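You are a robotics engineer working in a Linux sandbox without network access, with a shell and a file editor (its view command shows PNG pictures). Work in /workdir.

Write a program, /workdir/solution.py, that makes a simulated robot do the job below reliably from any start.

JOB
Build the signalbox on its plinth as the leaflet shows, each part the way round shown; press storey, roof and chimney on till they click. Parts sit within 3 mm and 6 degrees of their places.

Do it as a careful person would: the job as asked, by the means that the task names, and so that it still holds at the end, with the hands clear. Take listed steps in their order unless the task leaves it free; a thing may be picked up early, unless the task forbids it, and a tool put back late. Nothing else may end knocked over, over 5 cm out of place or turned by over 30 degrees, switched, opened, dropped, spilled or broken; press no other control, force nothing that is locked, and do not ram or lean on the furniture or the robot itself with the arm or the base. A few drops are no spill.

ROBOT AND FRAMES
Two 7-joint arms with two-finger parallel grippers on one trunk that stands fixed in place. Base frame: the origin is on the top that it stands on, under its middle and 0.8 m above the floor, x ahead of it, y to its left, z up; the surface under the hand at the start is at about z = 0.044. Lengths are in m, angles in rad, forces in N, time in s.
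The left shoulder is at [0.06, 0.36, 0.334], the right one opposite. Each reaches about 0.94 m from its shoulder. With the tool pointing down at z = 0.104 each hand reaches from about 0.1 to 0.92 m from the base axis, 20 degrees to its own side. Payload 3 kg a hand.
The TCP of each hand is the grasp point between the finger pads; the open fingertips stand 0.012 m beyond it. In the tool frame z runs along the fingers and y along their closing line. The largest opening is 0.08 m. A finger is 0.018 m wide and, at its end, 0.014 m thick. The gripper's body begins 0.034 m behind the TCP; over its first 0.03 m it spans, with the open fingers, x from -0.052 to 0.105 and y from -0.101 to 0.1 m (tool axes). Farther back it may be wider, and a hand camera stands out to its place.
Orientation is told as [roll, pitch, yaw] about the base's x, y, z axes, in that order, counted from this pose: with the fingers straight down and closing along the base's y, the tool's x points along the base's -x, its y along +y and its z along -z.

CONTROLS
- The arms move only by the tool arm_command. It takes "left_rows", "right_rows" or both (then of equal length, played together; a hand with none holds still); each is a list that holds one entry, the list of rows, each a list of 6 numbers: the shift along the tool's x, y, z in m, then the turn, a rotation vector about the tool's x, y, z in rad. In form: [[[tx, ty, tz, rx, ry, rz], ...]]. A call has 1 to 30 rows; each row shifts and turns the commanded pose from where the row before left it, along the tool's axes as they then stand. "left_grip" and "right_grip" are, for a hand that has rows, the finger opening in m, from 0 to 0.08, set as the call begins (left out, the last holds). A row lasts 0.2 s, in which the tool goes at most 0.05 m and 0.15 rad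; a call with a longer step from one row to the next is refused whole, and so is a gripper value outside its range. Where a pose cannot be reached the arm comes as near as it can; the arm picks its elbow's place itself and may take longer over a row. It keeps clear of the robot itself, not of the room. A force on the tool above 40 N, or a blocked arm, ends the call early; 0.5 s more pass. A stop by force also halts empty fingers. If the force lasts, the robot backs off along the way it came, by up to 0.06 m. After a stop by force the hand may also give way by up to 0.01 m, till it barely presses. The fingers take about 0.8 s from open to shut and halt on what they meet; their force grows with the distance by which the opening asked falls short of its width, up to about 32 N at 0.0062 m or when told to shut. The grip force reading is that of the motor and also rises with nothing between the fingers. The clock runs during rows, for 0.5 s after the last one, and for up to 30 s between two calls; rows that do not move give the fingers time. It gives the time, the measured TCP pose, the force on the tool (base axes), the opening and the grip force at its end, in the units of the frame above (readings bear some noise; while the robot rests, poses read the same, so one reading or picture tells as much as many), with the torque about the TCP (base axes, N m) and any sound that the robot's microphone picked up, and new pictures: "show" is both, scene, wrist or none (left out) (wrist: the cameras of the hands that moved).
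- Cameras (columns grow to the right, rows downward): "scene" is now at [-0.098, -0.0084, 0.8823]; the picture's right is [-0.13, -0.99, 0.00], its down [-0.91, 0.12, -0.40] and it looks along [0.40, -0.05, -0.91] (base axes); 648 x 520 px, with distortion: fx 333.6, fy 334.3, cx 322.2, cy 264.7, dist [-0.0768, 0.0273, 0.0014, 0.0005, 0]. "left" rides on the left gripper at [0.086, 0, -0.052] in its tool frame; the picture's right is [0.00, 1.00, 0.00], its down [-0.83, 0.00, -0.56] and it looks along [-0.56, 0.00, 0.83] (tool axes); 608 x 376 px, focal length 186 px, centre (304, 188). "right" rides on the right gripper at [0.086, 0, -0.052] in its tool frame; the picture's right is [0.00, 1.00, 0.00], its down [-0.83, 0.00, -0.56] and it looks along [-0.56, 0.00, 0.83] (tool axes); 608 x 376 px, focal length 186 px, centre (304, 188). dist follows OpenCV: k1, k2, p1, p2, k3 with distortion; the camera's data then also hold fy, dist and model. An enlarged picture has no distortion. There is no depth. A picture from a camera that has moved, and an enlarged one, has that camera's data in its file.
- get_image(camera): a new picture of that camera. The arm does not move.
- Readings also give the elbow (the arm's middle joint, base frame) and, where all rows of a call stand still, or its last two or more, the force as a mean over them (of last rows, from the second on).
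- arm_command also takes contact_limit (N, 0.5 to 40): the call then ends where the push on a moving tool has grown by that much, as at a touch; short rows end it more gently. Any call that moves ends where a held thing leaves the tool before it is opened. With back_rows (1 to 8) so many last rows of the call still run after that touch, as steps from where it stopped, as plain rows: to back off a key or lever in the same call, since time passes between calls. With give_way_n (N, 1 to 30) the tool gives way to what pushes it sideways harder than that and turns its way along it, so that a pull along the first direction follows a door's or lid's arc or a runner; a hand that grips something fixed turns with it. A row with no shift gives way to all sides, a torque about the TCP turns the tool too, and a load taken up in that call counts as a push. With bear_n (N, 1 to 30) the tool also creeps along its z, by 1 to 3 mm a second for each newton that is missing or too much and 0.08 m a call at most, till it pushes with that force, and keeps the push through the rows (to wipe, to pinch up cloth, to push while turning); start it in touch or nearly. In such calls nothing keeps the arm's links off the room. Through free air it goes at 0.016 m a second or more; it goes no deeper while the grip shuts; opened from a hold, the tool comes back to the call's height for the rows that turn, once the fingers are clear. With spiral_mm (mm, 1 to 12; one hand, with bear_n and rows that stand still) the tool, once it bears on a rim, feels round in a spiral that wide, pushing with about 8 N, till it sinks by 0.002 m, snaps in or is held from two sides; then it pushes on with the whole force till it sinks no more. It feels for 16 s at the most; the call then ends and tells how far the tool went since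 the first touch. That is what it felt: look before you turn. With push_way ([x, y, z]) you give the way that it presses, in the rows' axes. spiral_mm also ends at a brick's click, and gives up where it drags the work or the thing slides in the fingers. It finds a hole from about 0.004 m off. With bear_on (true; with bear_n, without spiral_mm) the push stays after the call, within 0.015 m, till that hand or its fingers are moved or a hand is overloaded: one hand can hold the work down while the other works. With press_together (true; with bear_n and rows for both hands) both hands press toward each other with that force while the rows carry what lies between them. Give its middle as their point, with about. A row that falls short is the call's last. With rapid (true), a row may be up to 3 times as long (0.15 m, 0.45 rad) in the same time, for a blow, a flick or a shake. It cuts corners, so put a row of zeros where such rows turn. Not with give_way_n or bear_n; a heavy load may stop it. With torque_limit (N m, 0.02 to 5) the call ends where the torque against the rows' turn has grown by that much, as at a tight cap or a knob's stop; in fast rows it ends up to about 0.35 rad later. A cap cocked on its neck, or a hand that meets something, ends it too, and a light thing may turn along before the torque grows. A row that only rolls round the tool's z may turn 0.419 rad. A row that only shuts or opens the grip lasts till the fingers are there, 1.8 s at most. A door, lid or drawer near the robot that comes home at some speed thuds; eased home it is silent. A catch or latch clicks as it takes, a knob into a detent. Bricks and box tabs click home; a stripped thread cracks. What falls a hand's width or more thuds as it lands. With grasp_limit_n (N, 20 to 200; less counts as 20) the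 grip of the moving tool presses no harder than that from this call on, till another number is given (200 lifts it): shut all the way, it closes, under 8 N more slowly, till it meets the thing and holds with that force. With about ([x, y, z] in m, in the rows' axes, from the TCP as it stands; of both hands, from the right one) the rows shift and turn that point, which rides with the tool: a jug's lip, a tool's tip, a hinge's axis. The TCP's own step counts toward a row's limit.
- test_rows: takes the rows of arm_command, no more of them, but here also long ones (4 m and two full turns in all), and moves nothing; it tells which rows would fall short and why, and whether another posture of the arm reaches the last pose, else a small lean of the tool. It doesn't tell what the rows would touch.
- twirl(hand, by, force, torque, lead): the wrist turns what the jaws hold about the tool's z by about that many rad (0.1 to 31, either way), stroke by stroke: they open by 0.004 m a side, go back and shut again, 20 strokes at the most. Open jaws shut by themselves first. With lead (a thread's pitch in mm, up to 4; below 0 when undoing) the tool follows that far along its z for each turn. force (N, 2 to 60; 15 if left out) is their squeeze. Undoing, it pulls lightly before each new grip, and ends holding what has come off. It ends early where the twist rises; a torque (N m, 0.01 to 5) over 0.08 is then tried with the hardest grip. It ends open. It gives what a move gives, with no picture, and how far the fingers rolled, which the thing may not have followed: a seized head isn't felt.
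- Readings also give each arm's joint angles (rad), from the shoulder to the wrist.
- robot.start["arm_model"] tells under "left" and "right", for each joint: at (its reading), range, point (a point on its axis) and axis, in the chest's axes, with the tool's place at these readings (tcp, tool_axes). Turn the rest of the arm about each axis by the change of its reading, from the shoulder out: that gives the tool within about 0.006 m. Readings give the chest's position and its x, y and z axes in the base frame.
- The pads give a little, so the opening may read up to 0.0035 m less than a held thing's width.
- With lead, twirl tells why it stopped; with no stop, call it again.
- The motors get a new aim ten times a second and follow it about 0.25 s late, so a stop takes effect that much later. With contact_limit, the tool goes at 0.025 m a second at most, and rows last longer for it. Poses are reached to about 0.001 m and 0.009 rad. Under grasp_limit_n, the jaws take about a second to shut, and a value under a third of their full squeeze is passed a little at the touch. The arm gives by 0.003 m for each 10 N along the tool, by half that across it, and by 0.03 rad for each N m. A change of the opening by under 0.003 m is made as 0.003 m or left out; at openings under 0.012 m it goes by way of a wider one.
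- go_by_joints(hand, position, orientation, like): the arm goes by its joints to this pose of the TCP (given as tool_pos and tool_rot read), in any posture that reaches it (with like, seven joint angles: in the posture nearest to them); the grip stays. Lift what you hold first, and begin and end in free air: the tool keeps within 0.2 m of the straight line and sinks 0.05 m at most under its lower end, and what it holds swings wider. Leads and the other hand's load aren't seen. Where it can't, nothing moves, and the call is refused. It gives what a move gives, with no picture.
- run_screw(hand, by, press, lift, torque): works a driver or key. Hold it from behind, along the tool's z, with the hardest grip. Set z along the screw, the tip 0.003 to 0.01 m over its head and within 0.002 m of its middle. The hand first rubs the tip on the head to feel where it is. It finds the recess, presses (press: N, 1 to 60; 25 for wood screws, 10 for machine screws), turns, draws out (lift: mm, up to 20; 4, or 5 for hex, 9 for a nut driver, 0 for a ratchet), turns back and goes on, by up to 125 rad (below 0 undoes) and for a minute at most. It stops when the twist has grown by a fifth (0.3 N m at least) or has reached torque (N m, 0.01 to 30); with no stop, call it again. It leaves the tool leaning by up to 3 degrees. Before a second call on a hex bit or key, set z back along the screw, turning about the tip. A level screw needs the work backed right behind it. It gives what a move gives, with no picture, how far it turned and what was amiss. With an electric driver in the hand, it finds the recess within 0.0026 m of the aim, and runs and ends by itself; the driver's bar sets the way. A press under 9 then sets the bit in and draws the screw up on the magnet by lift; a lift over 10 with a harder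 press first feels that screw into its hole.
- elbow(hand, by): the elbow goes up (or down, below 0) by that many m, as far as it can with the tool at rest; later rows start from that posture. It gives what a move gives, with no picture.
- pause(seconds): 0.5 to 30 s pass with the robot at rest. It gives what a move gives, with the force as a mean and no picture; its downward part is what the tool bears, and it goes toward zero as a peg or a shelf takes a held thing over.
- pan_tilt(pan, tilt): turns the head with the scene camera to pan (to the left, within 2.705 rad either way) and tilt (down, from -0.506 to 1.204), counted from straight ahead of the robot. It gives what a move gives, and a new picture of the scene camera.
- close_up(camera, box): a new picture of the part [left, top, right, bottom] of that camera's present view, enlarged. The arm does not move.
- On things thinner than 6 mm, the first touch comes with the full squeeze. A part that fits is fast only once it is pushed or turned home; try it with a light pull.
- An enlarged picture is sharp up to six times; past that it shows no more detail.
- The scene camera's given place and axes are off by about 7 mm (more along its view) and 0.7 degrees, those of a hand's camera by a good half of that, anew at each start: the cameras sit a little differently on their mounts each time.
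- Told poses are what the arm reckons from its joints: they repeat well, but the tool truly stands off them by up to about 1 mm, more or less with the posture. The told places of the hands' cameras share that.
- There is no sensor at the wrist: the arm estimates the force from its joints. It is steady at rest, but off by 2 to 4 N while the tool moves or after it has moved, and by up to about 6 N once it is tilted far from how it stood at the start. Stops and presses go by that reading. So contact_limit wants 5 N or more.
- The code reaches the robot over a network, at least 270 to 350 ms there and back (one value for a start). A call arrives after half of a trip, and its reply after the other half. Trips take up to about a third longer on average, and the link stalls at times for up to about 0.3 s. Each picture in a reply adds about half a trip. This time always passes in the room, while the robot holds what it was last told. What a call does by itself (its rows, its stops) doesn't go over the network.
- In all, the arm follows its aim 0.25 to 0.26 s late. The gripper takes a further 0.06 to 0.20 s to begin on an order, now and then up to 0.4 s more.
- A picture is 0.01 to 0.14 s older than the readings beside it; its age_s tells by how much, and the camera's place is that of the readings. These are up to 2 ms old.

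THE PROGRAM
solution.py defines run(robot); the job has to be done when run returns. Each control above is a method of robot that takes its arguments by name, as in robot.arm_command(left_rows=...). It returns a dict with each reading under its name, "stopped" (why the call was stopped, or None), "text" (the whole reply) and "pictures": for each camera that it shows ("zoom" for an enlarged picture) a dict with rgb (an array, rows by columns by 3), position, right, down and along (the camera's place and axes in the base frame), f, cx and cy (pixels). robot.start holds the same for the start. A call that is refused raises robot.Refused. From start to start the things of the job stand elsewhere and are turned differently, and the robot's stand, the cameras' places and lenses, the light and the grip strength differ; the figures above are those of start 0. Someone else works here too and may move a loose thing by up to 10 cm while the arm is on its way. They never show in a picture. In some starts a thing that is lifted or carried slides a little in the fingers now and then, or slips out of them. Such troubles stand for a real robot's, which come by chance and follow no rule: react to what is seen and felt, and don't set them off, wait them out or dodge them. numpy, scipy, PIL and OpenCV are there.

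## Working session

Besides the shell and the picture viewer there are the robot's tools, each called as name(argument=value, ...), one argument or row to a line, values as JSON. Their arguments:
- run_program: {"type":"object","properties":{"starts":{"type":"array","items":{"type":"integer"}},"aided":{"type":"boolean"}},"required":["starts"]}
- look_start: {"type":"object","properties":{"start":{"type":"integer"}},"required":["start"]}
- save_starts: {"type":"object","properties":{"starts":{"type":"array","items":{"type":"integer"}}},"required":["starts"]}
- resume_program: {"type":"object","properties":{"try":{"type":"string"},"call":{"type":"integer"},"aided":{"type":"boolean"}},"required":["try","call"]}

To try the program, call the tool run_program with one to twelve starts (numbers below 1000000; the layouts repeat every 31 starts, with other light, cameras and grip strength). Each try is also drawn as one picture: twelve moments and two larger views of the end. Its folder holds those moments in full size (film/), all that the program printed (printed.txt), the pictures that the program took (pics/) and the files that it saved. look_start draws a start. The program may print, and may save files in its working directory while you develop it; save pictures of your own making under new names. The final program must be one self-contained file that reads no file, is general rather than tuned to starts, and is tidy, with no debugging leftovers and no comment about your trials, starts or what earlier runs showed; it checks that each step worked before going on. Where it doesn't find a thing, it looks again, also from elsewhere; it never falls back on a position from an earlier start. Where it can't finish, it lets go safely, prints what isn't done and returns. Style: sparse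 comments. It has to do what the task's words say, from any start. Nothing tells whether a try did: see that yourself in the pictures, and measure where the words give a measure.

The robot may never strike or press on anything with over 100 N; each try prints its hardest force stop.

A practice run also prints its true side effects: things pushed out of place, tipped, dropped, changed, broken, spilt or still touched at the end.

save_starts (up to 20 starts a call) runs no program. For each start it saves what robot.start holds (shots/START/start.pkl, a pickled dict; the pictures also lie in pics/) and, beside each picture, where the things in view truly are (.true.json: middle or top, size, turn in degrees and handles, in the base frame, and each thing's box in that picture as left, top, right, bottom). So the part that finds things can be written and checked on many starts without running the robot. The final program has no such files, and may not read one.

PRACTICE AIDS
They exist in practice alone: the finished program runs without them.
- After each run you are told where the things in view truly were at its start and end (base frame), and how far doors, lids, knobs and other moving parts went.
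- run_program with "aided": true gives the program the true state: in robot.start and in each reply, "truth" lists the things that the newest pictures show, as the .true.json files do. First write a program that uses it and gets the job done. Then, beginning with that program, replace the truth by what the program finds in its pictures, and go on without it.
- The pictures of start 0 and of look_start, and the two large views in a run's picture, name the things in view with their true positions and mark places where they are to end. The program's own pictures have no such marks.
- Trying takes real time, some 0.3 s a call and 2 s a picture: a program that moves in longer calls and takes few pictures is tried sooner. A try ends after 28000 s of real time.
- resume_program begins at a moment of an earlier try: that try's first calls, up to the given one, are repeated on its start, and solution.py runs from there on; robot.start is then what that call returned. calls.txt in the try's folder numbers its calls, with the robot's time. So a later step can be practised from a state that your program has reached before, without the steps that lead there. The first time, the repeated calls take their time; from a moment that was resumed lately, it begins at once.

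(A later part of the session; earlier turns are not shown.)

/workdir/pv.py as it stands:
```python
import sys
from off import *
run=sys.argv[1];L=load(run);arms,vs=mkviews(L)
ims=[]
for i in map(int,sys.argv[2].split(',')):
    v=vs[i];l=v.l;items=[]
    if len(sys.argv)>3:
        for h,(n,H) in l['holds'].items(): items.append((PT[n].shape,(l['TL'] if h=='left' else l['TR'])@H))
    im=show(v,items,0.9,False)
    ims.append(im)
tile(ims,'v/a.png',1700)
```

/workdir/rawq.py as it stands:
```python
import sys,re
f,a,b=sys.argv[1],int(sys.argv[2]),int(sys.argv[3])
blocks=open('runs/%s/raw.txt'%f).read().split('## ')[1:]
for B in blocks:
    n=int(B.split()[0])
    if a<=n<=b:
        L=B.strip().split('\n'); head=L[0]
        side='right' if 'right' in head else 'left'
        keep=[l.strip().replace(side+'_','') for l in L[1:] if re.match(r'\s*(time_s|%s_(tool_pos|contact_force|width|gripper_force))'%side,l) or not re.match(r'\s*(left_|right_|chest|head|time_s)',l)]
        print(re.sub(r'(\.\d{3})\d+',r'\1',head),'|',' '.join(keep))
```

```bash
cd /workdir; cat src/f_bench.py
```

```text
# ---------------------------------------------------------------- the bench, and looking at it

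UNEXPLORED = np.array([solid((-100, 1200), (-900, 900), (-100, 120)), solid((360, 1200), (-900, 900), (0, 290)),
                       solid((550, 700), (-900, 900), (0, 1200), rot_z(53.3 * DEG)), *ROBOT_BOXES])
GROUND = np.array([solid((-900, 900), (-700, 900), (-100, -24)), solid((-251, 549), (-222, 98), (-100, -10))])
FURNISHING = np.array([
    solid((122, 550), (0, 30), (0, 306), shift(0, -0.090, -0.005) @ rot_x(-30 * DEG)),
    solid((122, 550), (-60, 110), (-10, 40)), solid((122, 550), (-25, 110), (40, 100)), solid((122, 550), (10, 110), (100, 255)),
    solid((45, 900), (112, 215), (-24, 80)), solid((60, 900), (215, 600), (-24, 150)), solid((380, 650), (130, 330), (-24, 300)),
    solid((-165, 100), (112, 215), (-24, -18)), solid((-162, -102), (131, 195), (-24, 20)),
    solid((-900, 900), (280, 400), (-24, 1200), rot_z(53.3 * DEG)), solid((440, 460), (-182, -162), (-10, 0)),
    *[solid((-162, 100), ys, (-24, -10)) for ys in ((134, 139), (185, 190))],
    *[solid(xs, ys, (-10, -4)) for xs in ((-79, -53), (77, 103)) for ys in ((-54, -28), (28, 54))]])
PATCHES = [('left', 0.42, 0.25), ('left', 0.23, 0.25), ('left', 0.24, -0.02), ('right', 0.24, -0.1), ('right', 0.22, -0.33)]
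FAR_PATCHES = [('left', 0.55, 0.12), ('left', 0.28, 0.45), ('left', 0.08, 0.12), ('right', 0.08, -0.15), ('right', 0.25, -0.52)]
PLAINEST_LAST = ['window wall', 'door wall', 'long blind wall', 'short blind wall', 'roof', 'storey', 'floor',
                 'stairs', 'chimney', 'heater', 'lever frame']


def lattice(xs, ys, step):
    x, y = np.meshgrid(np.arange(*xs, step), np.arange(*ys, step))
    return np.c_[x.ravel(), y.ravel(), np.zeros(x.size)]


def disc(middle, radius, step):
    points = lattice((-radius, radius), (-radius, radius), step)
    return points[np.linalg.norm(points, axis=1) < radius] + (middle[0], middle[1], 0)


WORKSPACE = lattice((0.08, 0.53), (-0.52, 0.46), 0.007)
TABLE = lattice((0, 0.75), (-0.6, 0.6), 0.007)


def in_sight(eyes, points, boxes):
    """For each eye, which of the points no box hides."""
    c, R, h = split(boxes)
    start = np.einsum('ebi,bij->ebj', eyes[:, None] - c, R)[:, None].astype(np.float32)
    rate = np.einsum('pbi,bij->pbj', points[:, None] - c, R).astype(np.float32) - start + np.float32(1e-9)
    middle, spread = -start / rate, h.astype(np.float32) / np.abs(rate)
    enter, leave = (middle - spread).max(-1), (middle + spread).min(-1)
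    return ~((enter < leave) & (leave > 0) & (enter < 0.99)).any(2)


def insight(part, eyes, boxes, count=80):
    """How firmly a picture from each eye would fix the part's pose."""
    shape, T = part.shape, part.pose
    points, runs = apply(T, shape.points[:count]), shape.runs[:count] @ T[:3, :3].T
    outlook = ((apply(inv(T), eyes) - shape.centre) @ OUTLOOKS.T).argmax(1)
    rays = points - eyes[:, None]
    pull = np.cross(rays, runs) / (rays ** 2).sum(2, keepdims=True)
    pull *= (shape.edge_shows[outlook, :count] & in_sight(eyes, points, boxes))[..., None]
    J = np.concatenate([pull, np.cross(points - part.middle(), pull) / shape.radius], 2)
    return J.transpose(0, 2, 1) @ J


def outline_of(target):
    return target.outline() if isinstance(target, Part) else target


def sight_worth(target, eyes, boxes, earlier):
    """What a picture of a part, or of some points, from each eye would add to those from the earlier eyes."""
    if isinstance(target, Part):
        firmness = insight(target, np.vstack([eyes] + earlier), boxes)
        return np.linalg.det(4 * np.eye(6) + firmness[len(eyes):].sum(0) + firmness[:len(eyes)]) ** 0.5
    ways = unit(np.vstack([eyes] + earlier) - target.mean(0))
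    aside = np.linalg.norm(np.cross(ways[:len(eyes), None], ways[len(eyes):]), axis=2).min(1, initial=1)
    return in_sight(eyes, target[::1 + len(target) // 40], boxes).mean(1) ** 2 * (0.15 + aside)


class Bench(Rig):
    def __init__(self, robot):
        super().__init__(robot)
        self.plinth, self.parts = plinth_part(), kit_parts()
        self.named = {part.name: part for part in self.parts + [self.plinth]}
        self.racks, self.sightings, self.plinth_views, self.posts = NOTHING, [], [], []

    def ground(self):
        return carried(self.plinth.pose, GROUND)

    def things(self, *left_out):
        """Boxes for all that stands on the ground."""
        if self.plinth.pose is None:
            return ROBOT_BOXES
        names = [part.name for part in left_out if part]
        known = [part.boxes() for name, part in self.named.items() if part.pose is not None and name not in names]
        return np.vstack([carried(self.plinth.pose, FURNISHING), ROBOT_BOXES, self.racks] + known)

    def scene(self, *left_out):
        return UNEXPLORED if self.plinth.pose is None else np.vstack([self.ground(), self.things(*left_out)])

    def go(self, arm, q):
        arm.travel(q, self.scene(arm.holds))

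    def park(self, arm):
        if np.abs(arm.q - PARKED).max() > 0.3:
            try:
                self.go(arm, PARKED)
            except NoWay:
                self.go(arm.other, PARKED)
                self.go(arm, PARKED)

    def snap(self, arm, points, margin=0.01):
        """An enlarged picture of the points from where the arm stands."""
        local = apply(inv(arm.eye()), points)
        depth = np.maximum(local[:, 2:], 0.03)
        uv, border = local[:, :2] / depth * FOCAL + FRAME / 2, margin / depth * FOCAL
        low, high = np.clip((uv - border).min(0), 0, FRAME), np.clip((uv + border).max(0), 0, FRAME)
        half = FRAME / 2 * np.clip(((high - low) / FRAME).max(), 1 / 6, 1)
        middle = np.clip((low + high) / 2, half, FRAME - half)
        box = np.round(np.r_[middle - half, middle + half]).astype(int).tolist()
        picture = self.call('close_up', camera=arm.name, box=box)['pictures']['zoom']
        return View(picture, arm, np.vstack([arm.bulk(), arm.other.bulk(), ROBOT_BOXES]))

    def move_to_see(self, arm, target, distances, slants, blockers, earlier):
        """Bring the camera to the sight of the target that adds most to those from the earlier camera poses, if there is one."""
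        points, scene = outline_of(target), self.scene(arm.holds)
        aims = [rot_z(azimuth) @ rot_y(np.pi - slant * DEG) @ shift(z=-distance)
                for distance in np.atleast_1d(distances) for slant in slants for azimuth in np.arange(12) * np.pi / 6]
        aims = shift(*(points.min(0) + points.max(0)) / 2) @ np.array(aims)
        worth = sight_worth(target, aims[:, :3, 3], np.vstack([blockers, arm.other.bulk()]), [eye[:3, 3] for eye in earlier])
        holds = np.array([rot_z(roll * DEG) @ rot_x(-0.25) @ inv(CAMERA) for roll in (90, 30, 150, -90)])
        goals, worth = (aims[:, None] @ holds).reshape(-1, 4, 4), np.repeat(worth, len(holds))
        free = separation(carried(goals, arm.outline()), arm.surroundings(scene)) > 0.025
        free &= worth > 0.15 * (worth * free).max()
        q, ease = arm.reach(goals[free], scene)
        merit = np.clip(ease - 0.03, 0, 0.6) * worth[free] * arm.nearness(q) ** 0.5
        for eye in earlier:
            merit *= 1 + 0.15 * np.linalg.norm(goals[free, :3, 1] - eye[:3, 0], axis=1)
        for k in np.argsort(-merit)[:min(4, np.count_nonzero(merit))]:
            with contextlib.suppress(NoWay):
                self.go(arm, q[k])
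                return True
        return False

    def look(self, arm, target, distances, slants, count, blockers, earlier=(), margin=0.01):
        views = []
        while len(views) < count and self.move_to_see(arm, target, distances, slants, blockers, [view.camera for view in [*earlier, *views]]):
            views.append(self.snap(arm, outline_of(target), margin))
        return views

    def look_at(self, target, *how, **more):
        """The same, with the nearer arm if it can."""
        for arm in self.arms if outline_of(target)[:, 1].mean() > -0.04 else self.arms[::-1]:
            if arm.holds is None:
                self.park(arm.other)
                views = self.look(arm, target, *how, **more)
                if views:
                    return views
        return []

    def places(self, points, scene):
        """Poses at the points on which a loose part can rest: level, or sloping over the board's edge."""
        table, board = self.ground()
        low, high = table[2] + table[14], board[2] + board[14]
        points = np.c_[points[:, :2], np.full(len(points), high)]
        edge = board[None] + np.r_[np.zeros(14), 1]
        out = point_distance(points, edge)[:, 0]
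        level = standing_at(points - np.outer(out > 0, UP) * (high - low))
        near = np.abs(out - 0.01) < 0.035
        fall = np.hstack([point_distance(points[near] + MM * axis, edge) - out[near, None] for axis in np.eye(3)[:2]])
        sloping = standing_at(points[near] - np.outer(np.clip(0.25 * out[near], -0.004, 0.012), UP))
        sloping[:, :3, :3] = Rotation.from_rotvec(0.25 * np.cross(UP, unit(np.c_[fall, 0 * out[near]]))).as_matrix()
        places = np.vstack([level, sloping])
        return places[point_distance(places[:, :3, 3] + (0, 0, 0.016), scene).min(1) > 0]

    def find_plinth(self):
        self.park(self.right)
        area, views = lattice((0.25, 0.56), (-0.1, 0.26), 0.007) + (0, 0, 0.014), []
        for _ in range(3):
            views += self.look(self.left, area, 0.45, (15, 30), 3, self.things(), views)
            self.left.white = white_of(views)
            for guess in sweep(self.plinth, UPRIGHT, standing_at(area), views, NOTHING, self.random, 3)[0]:
                if self.calibrate(self.look(self.left, self.plinth.outline(guess), 0.36, (20, 35, 50), 4, self.things()), guess):
                    return
        raise Trouble('the plinth is not to be seen')

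    def calibrate(self, views, T):
        """Learn from pictures of the plinth where it stands and how the cameras sit."""
        for tolerances in ([0.008] * 5 + [0.004] * 5 + [0.002] * 5, [0.003] * 3 + [0.0015] * 4):
            seen = Sighting(self.plinth, T, views, tolerances, self.random)
            seen.home, seen.hold = shift(*T[:2, 3], 0.024) @ rot_z(heading(T)), within((1e3, 1e3, 0.3), (0.03, 0.03, 100))
            reconcile([seen], self.arms)
            T = seen.pose
        self.note('calibrate', T, seen.shares, seen.trust)
        if len(views) < 3 or np.median(seen.shares * (seen.trust > 0.2)) < 0.65:
            return False
        self.plinth.pose, self.plinth_views, self.sightings = shift(*T[:3, 3]) @ rot_z(heading(T)), views, [seen]
        return True

    def scan(self, patches):
        views = []
        for name, *middle in patches:
            arm, points = getattr(self, name), self.places(disc(middle, 0.19, 0.03), self.scene(*self.parts))[:, :3, 3]
            self.park(arm.other)
            views += self.look(arm, points + (0, 0, 0.02), 0.42, (5, 20, 32), 2, self.things(*self.parts)) if len(points) else []
        return views

    def guesses(self, part, rests, points, views, count=6):
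        scene, things = self.scene(part), self.things(part)
        places = np.vstack([self.places(points, scene), self.perches(points, part)])
        return sweep(part, rests, places, [view.behind(things) for view in views], scene, self.random, count)

    def perches(self, points, part):
        """Poses at the points on top of the plinth and, for a part that was dropped, of the other parts."""
        below = [other.boxes() for other in self.named.values()
                 if other.pose is not None and other is not part and (part.dropped or other is self.plinth)]
        eye = np.array([0.3, 0, 20])
        depths = box_depths(eye, points - eye, np.vstack(below))
        return standing_at(eye + (points - eye)[depths < 1] * depths[depths < 1, None])

    def survey(self):
        self.find_plinth()
        views = self.scan(PATCHES)
        self.right.white = white_of([view for view in views if view.arm is self.right] or views)
        closer = self.look(self.right, self.plinth.outline(), 0.27, (20, 35, 50), 4, self.things(self.plinth))
        self.calibrate(self.plinth_views + [view.behind(self.things(self.plinth)) for view in closer], self.plinth.pose)
        for part in map(self.named.get, PLAINEST_LAST):
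            poses, scores = self.guesses(part, UPRIGHT + part.topples, WORKSPACE, views)
            part.pose = poses[0]
            self.note('survey', part, scores[:3])
        walls = [part for part in self.parts if 'wall' in part.name]
        self.racks = np.array([solid(np.multiply((-1, 1), wall.body[0, 12] / MM), (side * 2.5, side * 8), (0, 15), wall.pose)
                               for wall in walls for side in (1, -1)])

    def examine(self, part, guess):
        """Look closely where the part may lie, and tell whether it is there."""
        part.pose, things, views = guess, self.things(part), []
        for count in (2, 1):
            views += self.look_at(part, 0.25, (20, 35, 50), count, things, views, margin=0.025)
            if not views:
                break
            shown = [view.behind(things) for view in views]
            found = np.vstack([self.guesses(part, rests, disc(part.middle(), 0.022, 0.005), views, 4)[0]
                               for rests in [UPRIGHT + TOPPLED] + [LEANING] * part.dropped])
            poses, scores = climb(part.shape, np.vstack([[guess], part.lookalikes(guess), found]), shown, [0.003] * 3 + [0.0015] * 3, self.random, 300)
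            seen = max((Sighting(part, T, shown, [0.002] * 3 + [0.001] * 3, self.random)
                        for T in poses[distinct(part.shape, poses, scores, 4, 0.002)]), key=Sighting.merit)
            self.note('examine', part.name, seen.merit(), seen.shares, seen.scores)
            if seen.merit() > 0.6 and len(views) > 1:
                self.settle(part, seen)
                self.sightings.append(seen)
                reconcile(self.sightings, self.arms)
                part.pose = seen.pose
                self.note('found', part, seen.trust)
                return True
            if seen.merit() < 0.5:
                break
        part.pose = None
        return False

    def settle(self, part, seen):
        """Where the part is seen to lie about level on the table or the board, take it to lie just so."""
        reconcile(self.sightings + [seen], self.arms)
        up = seen.pose[2, :3]
        lean = np.cross(seen.pose[:3, np.abs(up).argmax()] * np.sign(up[np.abs(up).argmax()]), UP)
        level = nudge(seen.pose, np.r_[0, 0, 0, lean])
        for floor in self.ground():
            sink = part.outline(level)[:, 2].min() - floor[2] - floor[14]
            if np.linalg.norm(lean) < 2 * DEG and abs(sink) < 0.003:
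                seen.home, seen.hold = raised(level, -sink), within((1e3, 1e3, 0.7), (0.3, 0.3, 100))

    def locate(self, part):
        """Find the part: where it was seen last, else around there, else anywhere in reach."""
        if part.pose is not None:
            guess = part.pose
            part.forget()
            if self.examine(part, guess):
                return
        around = disc(part.last_seen, 0.18, 0.007)
        for attempt in range(4):
            if attempt % 2:
                points, views = TABLE, self.scan(PATCHES + FAR_PATCHES)
            else:
                targets = np.vstack([self.places(around, self.scene(*self.parts))[:, :3, 3], part.last_seen])
                points, views = around, self.look_at(targets, 0.38 - 0.03 * attempt, (5, 20, 32), 3 + attempt, self.things(*self.parts))
            poses, scores = self.guesses(part, UPRIGHT + TOPPLED, points, views)
            if part.dropped or attempt > 1:
                leaning, their_scores = self.guesses(part, LEANING, points, views)
                poses = np.vstack([poses, leaning])[np.argsort(-np.r_[scores, their_scores - 0.02])]
                scores = np.sort(np.r_[scores, their_scores - 0.02])[::-1]
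            middles = poses[:, :3, :3] @ part.shape.centre + poses[:, :3, 3]
            fresh = [k for k in range(len(poses)) if (np.linalg.norm(middles[:k] - middles[k], axis=1) > 0.02).all()]
            self.note('search', part.name, middles[fresh], scores[fresh], poses[0])
            if any(self.examine(part, poses[k]) for k in fresh[:1 + (attempt + 1) // 2]):
                return
        raise Trouble('the %s is not to be found' % part.name)

    def neighbours(self, part):
        """The loose parts around this one, the nearest first."""
        loose = [other for other in self.parts if other is not part and other.pose is not None and not other.fitted]
        apart = {other: np.linalg.norm(other.middle() - part.middle()) for other in loose}
        return sorted((other for other in loose if apart[other] < 0.24), key=apart.get)

    def nearest_arm(self, part):
        return min(self.arms, key=lambda arm: np.linalg.norm(arm.tool[:3, 3] - part.middle()))

    def review(self, part):
        """Make sure that the loose parts around this one still lie where they were seen."""
        others = self.neighbours(part)
        view = others and self.snap(self.nearest_arm(part), np.vstack([other.outline() for other in others]))
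        for other in others:
            shown = view.behind(self.things(other))
            if shown.shows(apply(other.pose, other.shape.spots)).mean() > 0.7:
                seen = Sighting(other, other.pose, [shown], [0.003] * 2 + [0.0015] * 3, self.random)
                self.note('review', other.name, seen.merit())
                if seen.merit() < 0.4:
                    with contextlib.suppress(Trouble):
                        self.locate(other)

    def check_door(self, storey):
        """The storey's ends differ only in the door: look at one, and turn the pose round if need be."""
        patch = np.array([(57, y, z) for y in (7, 12, 18) for z in (5, 10, 16)]) * MM
        both, votes = np.vstack([patch, patch * (1, -1, 1)]), 0
        ends = {1: storey.pose, -1: storey.pose @ rot_z(np.pi)}
        for side in sorted(ends, key=lambda side: -apply(ends[side], patch[0])[2]) * 2:
            points = apply(ends[side], both)
            for view in self.look_at(points + 0.01 * ends[side][:3, 0], 0.25, (35, 50), 1, self.things(), margin=0.03):
                eye = view.camera[:3, 3]
                if in_sight(eye[None], points, self.things()).mean() > 0.7 and unit(eye - points[0]) @ ends[side][:3, 0] > 0.2:
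                    u, v = np.clip(view.project(points)[0], 0, view.size - 1).astype(int).T
                    door, boards = np.median(view.evidence(0)[8 + GREEN][v, u].reshape(2, -1), axis=1) / 127
                    votes += side * np.clip(3 * (door - boards - 0.5), -1, 1)
                    self.note('door', side, door, boards)
            if abs(votes) > 0.8:
                break
        storey.pose = ends[1 if votes >= 0 else -1]

    def note(self, *words):
        pass
```

```bash
cd /workdir; cat src/c_vision.py; cat devtail.py; cat body_main.py; cat body_drop.py; cat build_dev.sh
```

```text
# ---------------------------------------------------------------- pictures

CAMERA = shift(0.0864, 0, -0.052) @ rot_y(-34.23 * DEG) @ rot_z(np.pi / 2)
FOCAL, FRAME = 186.2, np.array([608, 376])


def blur(image, sigma):
    return cv2.GaussianBlur(image, (0, 0), sigma)


def ramp(value, middle, span):
    return np.clip((value - middle) / span, -1, 1)


def box_depths(eye, rays, boxes):
    """How far along each ray the nearest box begins."""
    nearest = np.full(len(rays), np.inf, np.float32)
    for c, R, h in zip(*split(np.asarray(boxes))):
        start, rate = ((eye - c) @ R).astype(np.float32), (R.T @ rays.T).astype(np.float32) + np.float32(1e-9)
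        middle, spread = -start[:, None] / rate, h[:, None].astype(np.float32) / np.abs(rate)
        enter, leave = (middle - spread).max(0), (middle + spread).min(0)
        nearest = np.where((enter < leave) & (enter > 0.012), np.minimum(nearest, enter), nearest)
    return nearest


class View:
    """A picture of a hand's camera. Its screen holds the depth of known things that may hide a part."""

    def __init__(self, picture, arm, hands):
        self.arm, self.hands, self.rgb = arm, hands, picture['rgb']
        self.told = np.eye(4)
        self.told[:3, :3] = Rotation.from_matrix(np.c_[picture['right'], picture['down'], picture['along']]).as_matrix()
        self.told[:3, 3] = picture['position']
        self.f, self.middle = picture['f'], np.array([picture['cx'], picture['cy']]) - 0.5
        self.size = np.array(self.rgb.shape[1::-1])
        self.drift = np.eye(4)
        self.screen = np.full(self.size[::-1] // 4 + 1, np.inf, np.float32)
        self.levels = {}

    @property
    def camera(self):
        return self.drift @ self.told @ self.arm.mount_error

    def behind(self, boxes):
        view = copy.copy(self)
        v, u = np.indices(self.screen.shape).reshape(2, -1) * 4 + 1.5
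        rays = np.c_[(np.c_[u, v] - self.middle) / self.f, np.ones(len(u))] @ self.camera[:3, :3].T
        depth = box_depths(self.camera[:3, 3], rays, np.vstack([self.hands, boxes]))
        view.screen = cv2.erode(np.minimum(depth, 9).reshape(self.screen.shape), np.ones((3, 3))) + 2 * MM
        return view

    def project(self, points):
        p = apply(inv(self.camera), points)
        return p[..., :2] / np.maximum(p[..., 2:], 1e-3) * self.f + self.middle, p[..., 2]

    def shows(self, points):
        uv, depth = self.project(points)
        u, v = np.clip(uv, 0, self.size - 1).astype(int).T // 4
        return (uv > 3).all(1) & (uv < self.size - 4).all(1) & (depth > 0.02) & (depth < self.screen[v, u])

    def tone(self, level=0):
        """Colour values in which steps of brightness and of hue count alike."""
        if ('tone', level) not in self.levels:
            root = np.sqrt(self.shrunk(level) / 255 + 0.01)
            grey = root.mean(2, keepdims=True)
            self.levels['tone', level] = blur(grey + 2 * (root - grey), 0.8)
        return self.levels['tone', level]

    def shrunk(self, level):
        return cv2.resize(self.rgb.astype(np.float32), None, fx=0.5 ** level, fy=0.5 ** level, interpolation=cv2.INTER_AREA)

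    def evidence(self, level):
        """Eight maps of edges by direction, then one map for each colour, all from -127 to 127."""
        if level not in self.levels:
            maps = self._edge_maps(level) + self._colour_maps(level)
            self.levels[level] = (127 * np.array(maps)).astype(np.int8)
        return self.levels[level]

    def _gradients(self, level):
        gx, gy = (cv2.Sobel(self.tone(level), cv2.CV_32F, k, 1 - k) / 8 for k in (1, 0))
        return (gx * gx).mean(2), (gx * gy).mean(2), (gy * gy).mean(2)

    def _edge_maps(self, level):
        xx, xy, yy = self._gradients(level)
        across, strength = 0.5 * np.arctan2(2 * xy, xx - yy), np.sqrt(np.hypot(2 * xy, xx - yy))
        dx, dy = ((1e4 * strength * f(across)).astype(np.int16) for f in (np.cos, np.sin))
        weight = (cv2.Canny(dx, dy, 30, 30, L2gradient=True) > 0) * np.clip((strength - 0.003) / 0.012, 0, 1)
        maps = []
        for k in range(8):
            aligned = np.maximum(-np.cos(2 * across - k * np.pi / 4) - 0.55, 0) / 0.45
            near = np.minimum(3.8 * blur((weight * aligned).astype(np.float32), 1.5), 1)
            maps.append(near - blur(near, 6))
        return maps

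    def _colour_maps(self, level):
        r, g, b = np.log(blur(self.shrunk(level), 0.7) / self.arm.white + 8).transpose(2, 0, 1)
        red, warm, light = r - g, g - b, (r + g + b) / 3
        off_wood = np.abs(red - 0.45 * warm)
        grain = blur(np.abs(light - blur(light, 2.5)), 2)
        dark = 0.5 * (blur(light, 12) + np.log(np.median(self.rgb) + 8)) - light
        return [ramp(0.25 * warm - red, 0.13, 0.09), ramp(red - 0.45 * warm, 0.13, 0.12),
                np.minimum(ramp(dark, 0.4, 0.3), ramp(-off_wood, -0.22, 0.1)),
                np.minimum(ramp(-np.hypot(red, warm + 0.05), -0.17, 0.07), ramp(grain, 0.017, 0.012)),
                0.5 * np.minimum(ramp(-np.abs(warm - 0.24), -0.19, 0.06), ramp(-off_wood, -0.13, 0.07)),
                0.5 * np.minimum(ramp(warm, 0.22, 0.12), ramp(-off_wood, -0.18, 0.08)),
                cv2.resize(self.busy(), light.shape[::-1], interpolation=cv2.INTER_AREA)]

    def busy(self):
        """Where edges of more than one direction lie close together, from -1 to 1."""
        if 'busy' not in self.levels:
            xx, xy, yy = (blur(product, 4) for product in self._gradients(0))
            weaker = np.sqrt(np.maximum(xx + yy - np.hypot(2 * xy, xx - yy), 1e-9) / 2)
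            self.levels['busy'] = ramp(weaker - np.percentile(weaker, 30), 0.005, 0.004)
        return self.levels['busy']


def white_of(views):
    """The colour of the commonest near-grey surface."""
    pixels = np.vstack([view.shrunk(2).reshape(-1, 3) for view in views])
    pixels = np.log(pixels[(pixels.min(1) > 50) & (pixels.max(1) < 245)])
    tint = pixels - pixels.mean(1, keepdims=True)
    tint = tint[np.abs(tint).max(1) < 0.2]
    coolness = tint[:, 2] - tint[:, 0]
    return np.exp(np.median(tint[coolness > np.percentile(coolness, 60)], axis=0)).astype(np.float32)


# ---------------------------------------------------------------- matching shapes to pictures

def likeness(shape, poses, views, tolerance, count):
    """How well each pose of the shape agrees with the pictures' edges and colours, from about 0 to 1."""
    edges, spots = shape.points[:min(count, 400)], shape.spots[:count // 2]
    n = len(edges)
    samples = np.c_[np.vstack([edges, spots]), np.ones(n + len(spots))].T.astype(np.float32)
    runs = shape.runs[:n].T.astype(np.float32)
    total, seen = np.zeros((2, len(poses), 2))
    centres = poses[:, :3, :3] @ shape.centre + poses[:, :3, 3]
    for view in views:
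        uv, depth = view.project(centres)
        slack = (shape.radius * view.f / np.maximum(depth, 0.05))[:, None]
        near = np.flatnonzero((depth > 0.03) & (uv > -slack / 2).all(1) & (uv < view.size + slack / 2).all(1))
        if not len(near):
            continue
        level = int(np.clip(np.round(np.log2(tolerance * view.f / np.median(depth[near]) / 2.2)), 0, 3))
        maps, scale = view.evidence(level), 0.5 ** level
        for batch in np.array_split(near, 1 + len(near) * count // 60000):
            M = (inv(view.camera) @ poses[batch])[:, :3].astype(np.float32)
            outlook = ((-(M[:, None, :, 3] @ M[:, :, :3])[:, 0] - shape.centre) @ OUTLOOKS.T).argmax(1)
            x, y, z = (M.transpose(1, 0, 2).reshape(-1, 4) @ samples).reshape(3, len(batch), -1)
            dx, dy, dz = (M[:, :, :3].transpose(1, 0, 2).reshape(-1, 3) @ runs).reshape(3, len(batch), -1)
            x, y = x / z, y / z
            u, v = (np.clip(w * np.float32(view.f) + np.float32(m + 0.5), 0, s - 1)
                    for w, m, s in zip((x, y), view.middle, view.size))
            shown = np.hstack([shape.edge_shows[outlook, :n], shape.spot_shows[outlook, :len(spots)]])
            shown &= (u > 0) & (v > 0) & (u < view.size[0] - 1) & (v < view.size[1] - 1)
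            shown &= z < view.screen[v.astype(np.int32) >> 2, u.astype(np.int32) >> 2]
            kind = np.empty(u.shape, np.int32)
            kind[:, :n] = (np.arctan2(dy - y[:, :n] * dz, dx - x[:, :n] * dz) * np.float32(8 / np.pi) + 8.5).astype(np.int32) & 7
            kind[:, n:] = 8 + shape.spot_colours[:len(spots)]
            value = maps[kind, (v * scale).astype(np.int32), (u * scale).astype(np.int32)] * shown
            total[batch] += np.c_[value[:, :n].sum(1), value[:, n:].sum(1)]
            seen[batch] += np.c_[shown[:, :n].sum(1), shown[:, n:].sum(1)]
    return total / 127 / (seen + (0.4 * n, 0.4 * len(spots) + 0.1)) @ (1.0, 0.4)


def jostle(shape, poses, spread, copies, random):
    """Copies of the poses, shifted and turned about the shape's middle at random; the first stays as it is."""
    steps = random.normal(size=(len(poses), copies, 6)) * spread * random.uniform(0.3, 1.3, (len(poses), copies, 1))
    steps *= random.random(steps.shape) < 0.6
    steps[:, 0] = 0
    out = np.repeat(poses[:, None], copies, axis=1)
    centres = out[..., :3, :3] @ shape.centre + out[..., :3, 3]
    out[..., :3, :3] = Rotation.from_rotvec(steps[..., 3:].reshape(-1, 3)).as_matrix().reshape(-1, copies, 3, 3) @ out[..., :3, :3]
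    out[..., :3, 3] = centres + steps[..., :3] - out[..., :3, :3] @ shape.centre
    return out


def distinct(shape, poses, scores, count, apart):
    """Which poses are the best, leaving out any that lies close to a better one."""
    order = np.argsort(-scores)[:60 * count]
    marks = poses[order, :3] @ np.c_[shape.centre + 0.6 * shape.radius * np.eye(3), np.ones(3)].T
    kept = []
    while len(order) and len(kept) < count:
        kept.append(order[0])
        far = np.linalg.norm(marks - marks[0], axis=1).max(1) > apart
        order, marks = order[far], marks[far]
    return kept


def climb(shape, poses, views, tolerances, random, count=120, copies=40, unlikely=lambda poses: 0):
    """Improve each pose by random steps at ever finer tolerance; the best come first."""
    for tolerance in tolerances:
        spread = tolerance * np.repeat([0.8, 1.5 / shape.radius], 3)
        trials = jostle(shape, poses, spread, copies, random)
        flat = trials.reshape(-1, 4, 4)
        scores = (likeness(shape, flat, views, tolerance, count) - unlikely(flat)).reshape(len(poses), copies)
        poses, scores = trials[np.arange(len(poses)), scores.argmax(1)], scores.max(1)
    order = np.argsort(-scores)
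    return poses[order], scores[order]


def edge_offsets(view, points, runs, span):
    """Edges of the picture across each model edge: their offsets in pixels, their weights, and the way across."""
    uv = view.project(points)[0]
    along = unit(view.project(points + 1e-4 * runs)[0] - uv)
    across = np.c_[-along[:, 1], along[:, 0]]
    steps = np.arange(-span - 2, span + 3.0)
    grid = (uv[:, None, None] + steps[:, None, None] * across[:, None, None]
            + np.linspace(-3, 3, 5)[:, None] * along[:, None, None]).reshape(len(uv), -1, 2).astype(np.float32)
    profile = cv2.remap(view.tone(), grid[..., 0], grid[..., 1], cv2.INTER_LINEAR, borderMode=cv2.BORDER_REPLICATE)
    profile = profile.reshape(len(uv), len(steps), 5, 3).mean(2)
    slope = np.linalg.norm(profile[:, 2:] - profile[:, :-2], axis=2)
    a, b, c = slope[:, :-2], slope[:, 1:-1], slope[:, 2:]
    offsets = steps[2:-2] + np.clip(0.5 * (a - c) / np.minimum(a - 2 * b + c, -1e-9), -0.5, 0.5)
    weights = ((b >= a) & (b > c)) * np.clip((b - 0.012) / 0.04, 0, 1) * b / (slope.max(1, keepdims=True) + 1e-6)
    return offsets, weights, across


def within(millimetres, degrees):
    """The firmness (inverse covariance) of a pose that is known that well."""
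    return np.diag(np.r_[np.ones(3) * millimetres * MM, np.ones(3) * degrees * DEG] ** -2.0)


Fit = collections.namedtuple('Fit', 'pose firmness share seen')


def fit(shape, T, views, spans=(1.5, 1.0, 0.6, 0.5), prior=None):
    """Pull the shape's edges onto the pictures' edges. The prior is a pose and its firmness."""
    home, hold = prior or (T, within(30, 30))
    firmness, share, seen = hold, 0.0, 0
    for span in spans:
        rows = []
        for view in views:
            eye = view.camera[:3, 3]
            points = apply(T, shape.points)
            shown = view.shows(points) & shape.edges_seen(apply(inv(T), eye))
            if shown.sum() < 4:
                continue
            points = points[shown]
            local = apply(inv(view.camera), points)
            pixels = max(2.0, span * MM * view.f / np.median(local[:, 2]))
            offsets, weights, across = edge_offsets(view, points, shape.runs[shown] @ T[:3, :3].T, int(1.5 * pixels))
            pull = np.c_[across, -(across * local[:, :2]).sum(1) / local[:, 2]] * view.f / local[:, 2:] @ view.camera[:3, :3].T
            rows.append((np.c_[pull, np.cross(points - T[:3, 3], pull)], offsets, weights, pixels / 2.5))
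        if not rows:
            break
        step, strayed = np.zeros(6), offset(home, T)
        for width in (1.5, 1.2, 1, 1):
            firmness, push, matched = hold.copy(), -hold @ strayed, []
            for J, offsets, weights, sigma in rows:
                belief = weights * np.exp(-0.5 * ((offsets - (J @ step)[:, None]) / (width * sigma)) ** 2)
                matched.append(belief.sum(1) / (belief.sum(1) + 0.25))
                aim = (belief * offsets).sum(1) / (belief.sum(1) + 1e-9)
                weighted = J.T * matched[-1] / (2 * sigma) ** 2
                firmness, push = firmness + weighted @ J, push + weighted @ aim
            step = np.linalg.solve(firmness, push)
        T, matched = nudge(T, step), np.concatenate(matched)
        share, seen = (matched > 0.45).mean(), len(matched)
    return Fit(T, firmness, share, seen)


def agreement(shape, found, views):
    return likeness(shape, found.pose[None], views, 0.8 * MM, 400)[0] + 0.5 * found.share


def resting(shape, turn):
    """The shape turned so, with its middle over the origin and its lowest point on it."""
    middle = apply(turn, shape.centre)
    return shift(-middle[0], -middle[1], -apply(turn, shape.corners)[:, 2].min()) @ turn


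def is_steady(shape, turn):
    """Whether the shape stands safely on a level top when it is turned so."""
    corners = apply(resting(shape, turn), shape.corners)
    foot = corners[corners[:, 2] < 0.0012, :2]
    return len(foot) > 2 and np.ptp(foot, axis=0).min() > 0.25 * corners[:, 2].max() and (foot.min(0) < 0.002).all() and (foot.max(0) > -0.002).all()


def sweep(part, rests, places, views, scene, random, count=6):
    """The likeliest poses of a part that rests at one of the places in the scene, with their scores."""
    def unlikely(poses):
        clear = separation(carried(poses, part.body), scene, 0.015)
        return 15 * np.maximum(np.abs(clear) - 0.003, 0) if len(scene) else 0

    shape = part.shape
    middles = places[:, :3, 3] + (0, 0, 0.015)
    total, seen = np.zeros((2, len(places)))
    for view in views:
        uv, depth = view.project(middles)
        shown = view.shows(middles)
        if shown.any():
            sigma = 0.2 * shape.radius * view.f / np.median(depth[shown])
            u, v = (uv[shown] / 2).astype(int).T
            hue, busy = (blur(np.maximum(view.evidence(1)[8 + k], 0) / np.float32(127), sigma)[v, u] for k in (part.colour, BUSY))
            total[shown] += np.sqrt((hue + 0.02) * busy)
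            seen[shown] += 1
    stances = np.array([rot_z(yaw) @ resting(shape, rest) for rest in rests
                        for yaw in np.arange(0, 2 * np.pi / (part.turns if rest[2, 2] == 1 else 1), 0.009 / shape.radius)])
    places = places[np.argsort(-total / (seen + 0.5))[:min(1000, 300000 // len(stances))]]
    poses = (places[:, None] @ stances).reshape(-1, 4, 4)
    coarse = min(0.005, 0.12 * shape.radius)
    poses = poses[np.argsort(-likeness(shape, poses, views, coarse, 40))[:4000]]
    scores = likeness(shape, poses, views, coarse, 160) - unlikely(poses)
    for kept, tolerances, samples in ((50, [coarse] * 6, 100), (2 * count, [coarse] * 4 + [coarse / 2] * 6, 200)):
        poses = poses[distinct(shape, poses, scores, kept, 0.3 * shape.radius)]
        poses, scores = climb(shape, poses, views, tolerances, random, samples, 30, unlikely)
    best = distinct(shape, poses, scores, count, 0.3 * shape.radius)
    return poses[best], scores[best]


class Sighting:
    """A part's pose as each of several pictures shows it alone."""

    def __init__(self, part, T, views, tolerances, random):
        self.pose, self.home, self.hold, self.rows = T, T, within(100, 100), []
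        wobble = inv(within(0.4, 0.08))
        if part.turns > 4:
            wobble[3:, 3:] += np.outer(T[:3, 2], T[:3, 2])
        shares, scores = [], []
        for view in views:
            found = fit(part.shape, climb(part.shape, np.array([T] * 3), [view], tolerances, random, 200, 30)[0][0], [view])
            seen = min(part.copies(found.pose), key=lambda copy: gap(copy, T)[1])
            self.rows.append((view.arm, view.told, inv(view.camera) @ seen, inv(inv(found.firmness) + wobble) * found.share ** 2))
            shares.append(found.share)
            scores.append(likeness(part.shape, seen[None], [view], 0.8 * MM, 400)[0])
        self.shares, self.scores = np.array(shares), np.array(scores)
        self.trust = np.ones(len(views))

    def merit(self):
        return (self.scores + 0.5 * self.shares).mean()


def reconcile(sightings, arms):
    """Find how the cameras sit on their mounts, and the sighted poses, so that all pictures agree."""
    slots = np.eye(6 * (len(arms) + len(sightings))).reshape(len(arms) + len(sightings), 6, -1)
    for leeway in (3000, 300, 60, 20, 20, 20):
        rows = [(J, -offset(np.eye(4), arm.mount_error), within(5, 0.5)) for arm, J in zip(arms, slots)]
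        for sighting, J in zip(sightings, slots[len(arms):]):
            rows.append((J, offset(sighting.pose, sighting.home), sighting.hold))
            for k, (arm, told, local, W) in enumerate(sighting.rows):
                camera = told @ arm.mount_error
                R, error = camera[:3, :3], offset(sighting.pose, camera @ local)
                mount = np.block([[R, R @ np.cross(local[:3, 3], np.eye(3))], [np.zeros((3, 3)), R]])
                sighting.trust[k] = 1 / (1 + error @ W @ error / leeway)
                rows.append((J - mount @ slots[arms.index(arm)], error, sighting.trust[k] * W))
        steps = np.linalg.solve(sum(J.T @ W @ J for J, _, W in rows), sum(J.T @ W @ e for J, e, W in rows)).reshape(-1, 6)
        for arm, step in zip(arms, steps):
            arm.mount_error = arm.mount_error @ pose(step[:3], step[3:])
        for sighting, step in zip(sightings, steps[len(arms):]):
            sighting.pose = nudge(sighting.pose, step)


import pickle, time, traceback, warnings
warnings.simplefilter('ignore')
NAMES = {'plinth': 'stone plinth', 'floor': 'plank floor', 'heater': 'black model heater', 'storey': 'glazed storey', 'roof': 'slate roof', 'chimney': 'brick chimney', 'stairs': 'green staircase'}
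np.set_printoptions(suppress=True, linewidth=200)
def desc(T): return '%s %s' % (np.round(T[:3, 3] * 1e3, 1), np.round(Rotation.from_matrix(T[:3, :3]).as_euler('xyz', True), 1))
class Dev(BASE):
    def __init__(s, robot):
        s.log = []; s.moves = []; s.truth = {}; s.tag = ''; s.t = 0; s.n = 0; s.out = open('notes.txt', 'w', buffering=1); s.raw = open('raw.txt', 'w', buffering=1); s.brief = []
        super().__init__(robot); s.take(robot.start)
    def take(s, r):
        for t in r.get('truth') or []:
            if 'size' in t: s.truth[t['name']] = t
    def call(s, c, **a):
        if c == 'go_by_joints':
            h = getattr(s, a['hand']); s.moves.append([a['hand'], h.q, np.array(a['like']), h.other.q, h.width, False])
        try: r = super().call(c, **a)
        except Declined as e:
            if c == 'go_by_joints': s.moves[-1][-1] = True
            else: s.note('REFUSED', c, str(e)[:150])
            raise
        except Trouble as e:
            s.n += 1; s.note('in', c, [desc(x.tool) for x in s.arms]); raise
        s.take(r); s.t = r.get('time_s', s.t); s.n += 1
        if c != 'close_up': print('##', s.n, c, {k: (len(v[0]) if 'rows' in k else v) for k, v in a.items() if k not in ('like', 'orientation')}, '\n', r['text'], file=s.raw)
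        extra = [l for l in r['text'].split('\n') if l.strip() and not l.strip().startswith(('left_', 'right_', 'left joints', 'right joints', 'chest', 'head', 'time_s', 'stopped', 'truth', 'stops so far'))] if c != 'close_up' else []
        if r['stopped'] or extra: s.note('stop', str(r['stopped']).split(';')[0][-60:], extra or '')
        if c == 'close_up': s.pic = r['pictures']['zoom']
        return r
    def snap(s, arm, points, *a, **k):
        v = super().snap(arm, points, *a, **k); v.id = len(s.log)
        s.log.append(dict(tag=s.tag, cam=arm.name, pic=s.pic, hands=v.hands, mount=arm.mount_error.copy(), white=arm.white, TL=s.left.tool, TR=s.right.tool, wl=s.left.width, wr=s.right.width,
                          truth=dict(s.truth), t=s.t, n=s.n, racks=s.racks, holds={a.name: (a.holds.name, a.hold) for a in s.arms if a.holds}, poses={n: (p.pose, p.fitted) for n, p in s.named.items()}))
        return v
    def word(s, x):
        if isinstance(x, Part):
            t = s.truth.get(NAMES.get(x.name, x.name))
            return '%s %s' % (x.name, desc(x.pose)) + (' off truth %s' % np.round((x.middle() - t['centre']) * 1e3, 1) if t else '')
        return desc(x) if getattr(x, 'shape', 0) == (4, 4) else np.round(x, 2) if isinstance(x, (float, np.floating, np.ndarray)) else x
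    def note(s, *w):
        print('[%d %.0fs p%d]' % (s.n, s.t, len(s.log)), *map(s.word, w), file=s.out)
        if w[0] == 'TROUBLE' and len(s.brief) < 3 and 'test' not in str(w[1]): s.brief.append(1); print('%.0fs' % s.t, w[1])
    def advance(s, part):
        if s.tag != part.name: s.tag = part.name; s.note('=====', part.name)
        return super().advance(part)
    def save(s): pickle.dump(s.log, open('log.pkl', 'wb')); pickle.dump(s.moves, open('moves.pkl', 'wb'))
def run(robot):
    import resource
    d = Dev(robot)
    try:
        d.build()
    except Trouble as e:
        print('GAVE UP', e)
    except Exception:
        print(traceback.format_exc()[-500:])
    finally:
        try: d.withdraw()
        finally: print('%.0fs cpu %.0f mem %d fitted' % (d.t, time.process_time(), resource.getrusage(0).ru_maxrss / 1e3), sum(p.fitted for p in d.parts)); d.save()
class Drop(Dev):
    plan = ()
    def deliver(s, arm):
        part = arm.holds
        if part.name in s.plan:
            s.plan.remove(part.name); s.lift(arm); s.park(arm.other)
            keep = arm.tool.copy()
            for _ in range(30):
                u = s.rng.uniform(0.2, 0.95); p = (1 - u) * keep[:3, 3] + u * s.seat_of(part)[:3, 3]; p[2] = s.rng.uniform(0.07, 0.2)
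                T = shift(*p) @ pose(turn=s.rng.normal(0, 0.2, 3)) @ shift(*-keep[:3, 3]) @ keep
                q, e = arm.reach([T], s.scene(part))
                if e[0] > 0.2 and arm.margins(q[0], s.scene(part))[0, 0] > 0.015: break
            s.go(arm, q[0])
            arm.holds = None; part.pose = arm.tool @ arm.hold; arm.grip(arm.width + 0.012); part.forget(); part.dropped = s.shaken = True
            raise Trouble('test drop %s %s' % (part.name, np.round(p, 2)))
        return super().deliver(arm)
    def next_part(s):
        p = super().next_part()
        return p if p and s.parts.index(p) <= LAST else None
    def advance(s, part):
        if part.tries > 12: raise KeyError('too many tries: ' + part.name)
        return super().advance(part)
def run(robot):
    d = Drop(robot)
    d.rng = np.random.default_rng(int(1e4 * np.abs(d.left.q).sum() + robot.start['pictures']['left']['rgb'].sum()))
    d.plan = [d.parts[k].name for k in d.rng.permutation(PARTS)[:PLAN]]
    try:
        d.build()
    except Trouble as e:
        print('GAVE UP', e)
    except Exception:
        print(traceback.format_exc()[-300:])
    finally:
        print('%.0fs cpu %.0f fitted' % (d.t, time.process_time()), sum(p.fitted for p in d.parts)); d.save()
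PLAN, PARTS, LAST = 4, range(4), 3
cd /workdir; (cat src/[a-h]_*.py; sed '/^def run(robot)/,$d' src/i_build.py; echo "BASE = Builder"; cat devtail.py body.py) > solution.py; python3 -c "import ast;ast.parse(open('solution.py').read())"
```

```bash
cd /workdir; python3 rawq.py 028_start176 397 403; python3 rawq.py 028_start176 449 453; grep -n "drag" runs/028_start176/notes.txt | cut -c1-260
```

```text
397 arm_command {'left_rows': 1, 'left_grip': 0.0}  | time_s: 980.0 tool_pos: [0.4105, 0.2537, 0.1925] contact_force: [0.8, 0.3, -0.3] width: 0.0 gripper_force: 25.0 left joints allow a turn about the tool's z of: [1.745, -4.363]
398 go_by_joints {'hand': 'left', 'position': [0.411, 0.206, 0.074]}  | time_s: 983.2 tool_pos: [0.4113, 0.2068, 0.0751] contact_force: [2.2, 1.2, -0.1] width: 0.0 gripper_force: 25.6
399 arm_command {'left_rows': 8, 'contact_limit': 8}  | time_s: 985.7 tool_pos: [0.4112, 0.2066, 0.0351] contact_force: [0.8, 0.5, 0.9] width: 0.0 gripper_force: 25.6 left joints allow a turn about the tool's z of: [3.316, -4.189]
400 arm_command {'left_rows': 7, 'contact_limit': 5}  | time_s: 987.7 tool_pos: [0.4111, 0.2067, 0.0301] contact_force: [0.3, 0.2, -0.2] width: 0.0 gripper_force: 26.3 left joints allow a turn about the tool's z of: [3.316, -4.189] stopped in row 6 (left hand): the force on the tool changed by as much as was asked; the commanded pose now lies on the row's line, as far along as the tool got
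401 arm_command {'left_rows': 22, 'bear_n': 6, 'push_way': [-0.0, 0.001, 0.999]}  | time_s: 989.7 tool_pos: [0.4001, 0.2024, 0.0301] contact_force: [1.8, 0.8, 0.2] width: 0.0 gripper_force: 0.0 left joints allow a turn about the tool's z of: [3.316, -4.189] stops so far: 1, the hardest at 40 N stopped in row 6 (left hand): the force on the tool passed its limit at 40 N (the readings are from after the stop); the commanded pose is now the measured one
402 arm_command {'left_rows': 8}  | time_s: 992.2 tool_pos: [0.3997, 0.2029, 0.0749] contact_force: [0.4, 0.8, -0.7] width: 0.0 gripper_force: 0.0 left joints allow a turn about the tool's z of: [3.316, -3.142] stops so far: 1, the hardest at 40 N
403 go_by_joints {'hand': 'left', 'position': [0.331, 0.099, 0.150]}  | time_s: 996.2 tool_pos: [0.3314, 0.0993, 0.1503] contact_force: [2.3, 2.0, 0.4] width: 0.0 gripper_force: 0.0 stops so far: 1, the hardest at 40 N
449 go_by_joints {'hand': 'right', 'position': [0.308, 0.166, 0.074]}  | time_s: 1157.2 tool_pos: [0.3092, 0.1666, 0.0746] contact_force: [-0.4, 1.1, 1.4] width: 0.0 gripper_force: 20.9 stops so far: 1, the hardest at 40 N
450 arm_command {'right_rows': 8, 'contact_limit': 8}  | time_s: 1159.6 tool_pos: [0.3096, 0.1668, 0.0346] contact_force: [-0.7, -0.1, 0.6] width: 0.0 gripper_force: 21.4 right joints allow a turn about the tool's z of: [2.094, -4.887] stops so far: 1, the hardest at 40 N
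451 arm_command {'right_rows': 7, 'contact_limit': 5}  | time_s: 1161.5 tool_pos: [0.3094, 0.1668, 0.0303] contact_force: [-1.0, 0.1, 1.6] width: 0.0 gripper_force: 21.3 right joints allow a turn about the tool's z of: [2.094, -4.887] stops so far: 1, the hardest at 40 N stopped in row 5 (right hand): the force on the tool changed by as much as was asked; the commanded pose now lies on the row's line, as far along as the tool got
452 arm_command {'right_rows': 22, 'bear_n': 6, 'push_way': [0.001, -0.003, 0.999]}  | time_s: 1165.8 tool_pos: [0.252, 0.2076, 0.0302] contact_force: [1.0, 0.5, 1.8] width: 0.0 gripper_force: 0.1 right joints allow a turn about the tool's z of: [1.92, -5.061] stops so far: 2, the hardest at 40 N stopped in row 18 (right hand): the force on the tool passed its limit at 40 N (the readings are from after the stop); the commanded pose is now the measured one
453 arm_command {'right_rows': 8}  | time_s: 1168.3 tool_pos: [0.2525, 0.2078, 0.0751] contact_force: [-0.4, 0.5, -0.1] width: 0.0 gripper_force: 0.1 right joints allow a turn about the tool's z of: [1.92, -4.887] stops so far: 2, the hardest at 40 N
34:[86 216s p31] drag left 0.01 0.01 [0. 0. 1.] [  0.37 -35.     0.  ] [487.5 180.1  40.8] [14.4 14.   2.4]
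35:[86 216s p31] drag left 0.01 0.01 [0. 0. 1.] [ -5.59 -13.92   0.  ] [493.  169.2  39.1] [0.  0.  0.6]
40:[102 263s p34] drag left 0.01 0.01 [0. 0. 1.] [  0.47 -35.     0.  ] [488.5 156.1  41.1] [0.  0.  0.8]
184:[396 946s p107] drag left 0.02 0.01 [0. 0. 1.] [-94.43 -32.91   0.  ] [411.2 206.6  29.8] [  0.    0.  -93.3]
207:[444 1115s p116] drag left 0.01 0.01 [0. 0. 1.] [-80.91  58.76   0.  ] [309.  166.9  29.6] [0. 0. 9.]
208:[444 1115s p116] drag right 0.01 0.01 [0. 0. 1.] [-80.91  58.76   0.  ] [309.  166.9  29.6] [ 0.   0.  31.5]
```

```bash
cd /workdir; sed -n 176,215p runs/028_start176/notes.txt | cut -c1-230; python3 pv.py 028_start176 105,106,107,108,114,115,116,117 260
```

```text
[382 911s p101] stop None ['heard: thud']
[382 911s p101] TROUBLE test drop door wall [0.39 0.21 0.19]
[391 929s p104] search door wall [[0.41 0.21 0.02]
 [0.4  0.22 0.04]] [0.62 0.18] [382.7 197.6  15.1] [-89.3   1.4 -70.5]
[395 946s p106] examine door wall 0.93 [0.99 0.99] [0.44 0.43]
[395 946s p106] found door wall [382.9 196.8  15.9] [-90.2  -0.1 -70.8] off truth [ 0.2  0.6 -0.2] [0.76 0.65]
[396 946s p107] grasp left 0.0 way 7 merit 0.27 onward 0.09 meeting [ 0.  11.  38.2] [-90. -90.   0.]
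[396 946s p107] grasp left 0.0 way 7 merit 0.27 onward 0.09 meeting [ 0.  11.  38.2] [-90. -90.   0.]
[396 946s p107] drag left 0.02 0.01 [0. 0. 1.] [-94.43 -32.91   0.  ] [411.2 206.6  29.8] [  0.    0.  -93.3]
[400 988s p107] stop hand): the force on the tool changed by as much as was asked 
[401 990s p107] stop sed its limit at 40 N (the readings are from after the stop) 
[406 1002s p109] examine door wall 0.94 [0.98 0.97] [0.46 0.44]
[406 1002s p109] found door wall [378.1 194.4  16.1] [-90.2   0.2 -70.7] off truth [0.4 0.3 0.1] [0.73 0.67]
[407 1002s p110] review floor 0.7
[407 1002s p110] review storey 0.68
[407 1002s p110] grasp right 0.0 way 18 merit 0.25 onward 0.0 meeting [  0.  -11.   46.3] [90. 90.  0.]
[407 1002s p110] grasp right 0.0 way 18 merit 0.25 onward 0.0 meeting [  0.  -11.   46.3] [90. 90.  0.]
[407 1002s p110] grasp right 0.0 way 18 merit 0.25 onward 0.0 meeting [  0.  -11.   46.3] [90. 90.  0.]
[407 1002s p110] grasp right 0.0 way 18 merit 0.25 onward 0.0 meeting [  0.  -11.   46.3] [90. 90.  0.]
[414 1048s p111] before grasp 0.97 494 [-0.58  0.12 -0.52 -0.01 -0.65  0.26]
[416 1053s p111] gripped 46.8 45.0 [0.2 3.2 2.6]
[418 1056s p111] deliver meeting 0.02 [ 103.5 -176.7  158.4] [-51.3  19.3  86.5]
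[427 1076s p113] gauge 0.47 927 [ 0.04 -0.04 28.1   0.23 32.78 -0.13] [0.08 0.22 0.22 0.23 0.23 0.23 0.22]
[427 1076s p113] TROUBLE the door wall hangs askew in the fingers
[443 1115s p115] examine door wall 0.89 [0.97 0.93] [0.43 0.41]
[443 1115s p115] found door wall [333.2 149.3  15.6] [-90.2  -0.1  54. ] off truth [-0.   0.9 -0.5] [0.74 0.54]
[444 1115s p116] review storey 0.71
[444 1115s p116] review roof 0.89
[444 1115s p116] grasp left 0.0 way 11 merit 0.25 onward 0.2 meeting [  0.  -11.8  23. ] [  0. -84.  90.]
[444 1115s p116] grasp left 0.0 way 11 merit 0.25 onward 0.2 meeting [  0.  -11.8  23. ] [  0. -84.  90.]
[444 1115s p116] grasp left 0.0 way 11 merit 0.25 onward 0.2 meeting [  0.  -11.8  23. ] [  0. -84.  90.]
[444 1115s p116] drag left 0.01 0.01 [0. 0. 1.] [-80.91  58.76   0.  ] [309.  166.9  29.6] [0. 0. 9.]
[444 1115s p116] drag right 0.01 0.01 [0. 0. 1.] [-80.91  58.76   0.  ] [309.  166.9  29.6] [ 0.   0.  31.5]
[451 1162s p116] stop hand): the force on the tool changed by as much as was asked 
[452 1166s p116] stop sed its limit at 40 N (the readings are from after the stop) 
[460 1182s p118] examine door wall 0.93 [0.98 1.  ] [0.45 0.43]
[460 1182s p118] found door wall [300.2 179.3  15.9] [-90.2   0.   54.5] off truth [ 0.8  0.7 -0.2] [0.8  0.46]
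[461 1182s p119] review storey 0.68
[461 1182s p119] grasp right 0.01 way 0 merit 0.17 onward 0.39 meeting [ 0.  11.   5.5] [-90. -90.   0.]
[467 1203s p120] before grasp 0.98 448 [-0.89 -0.25  0.43 -0.01 -0.17  0.06]
```

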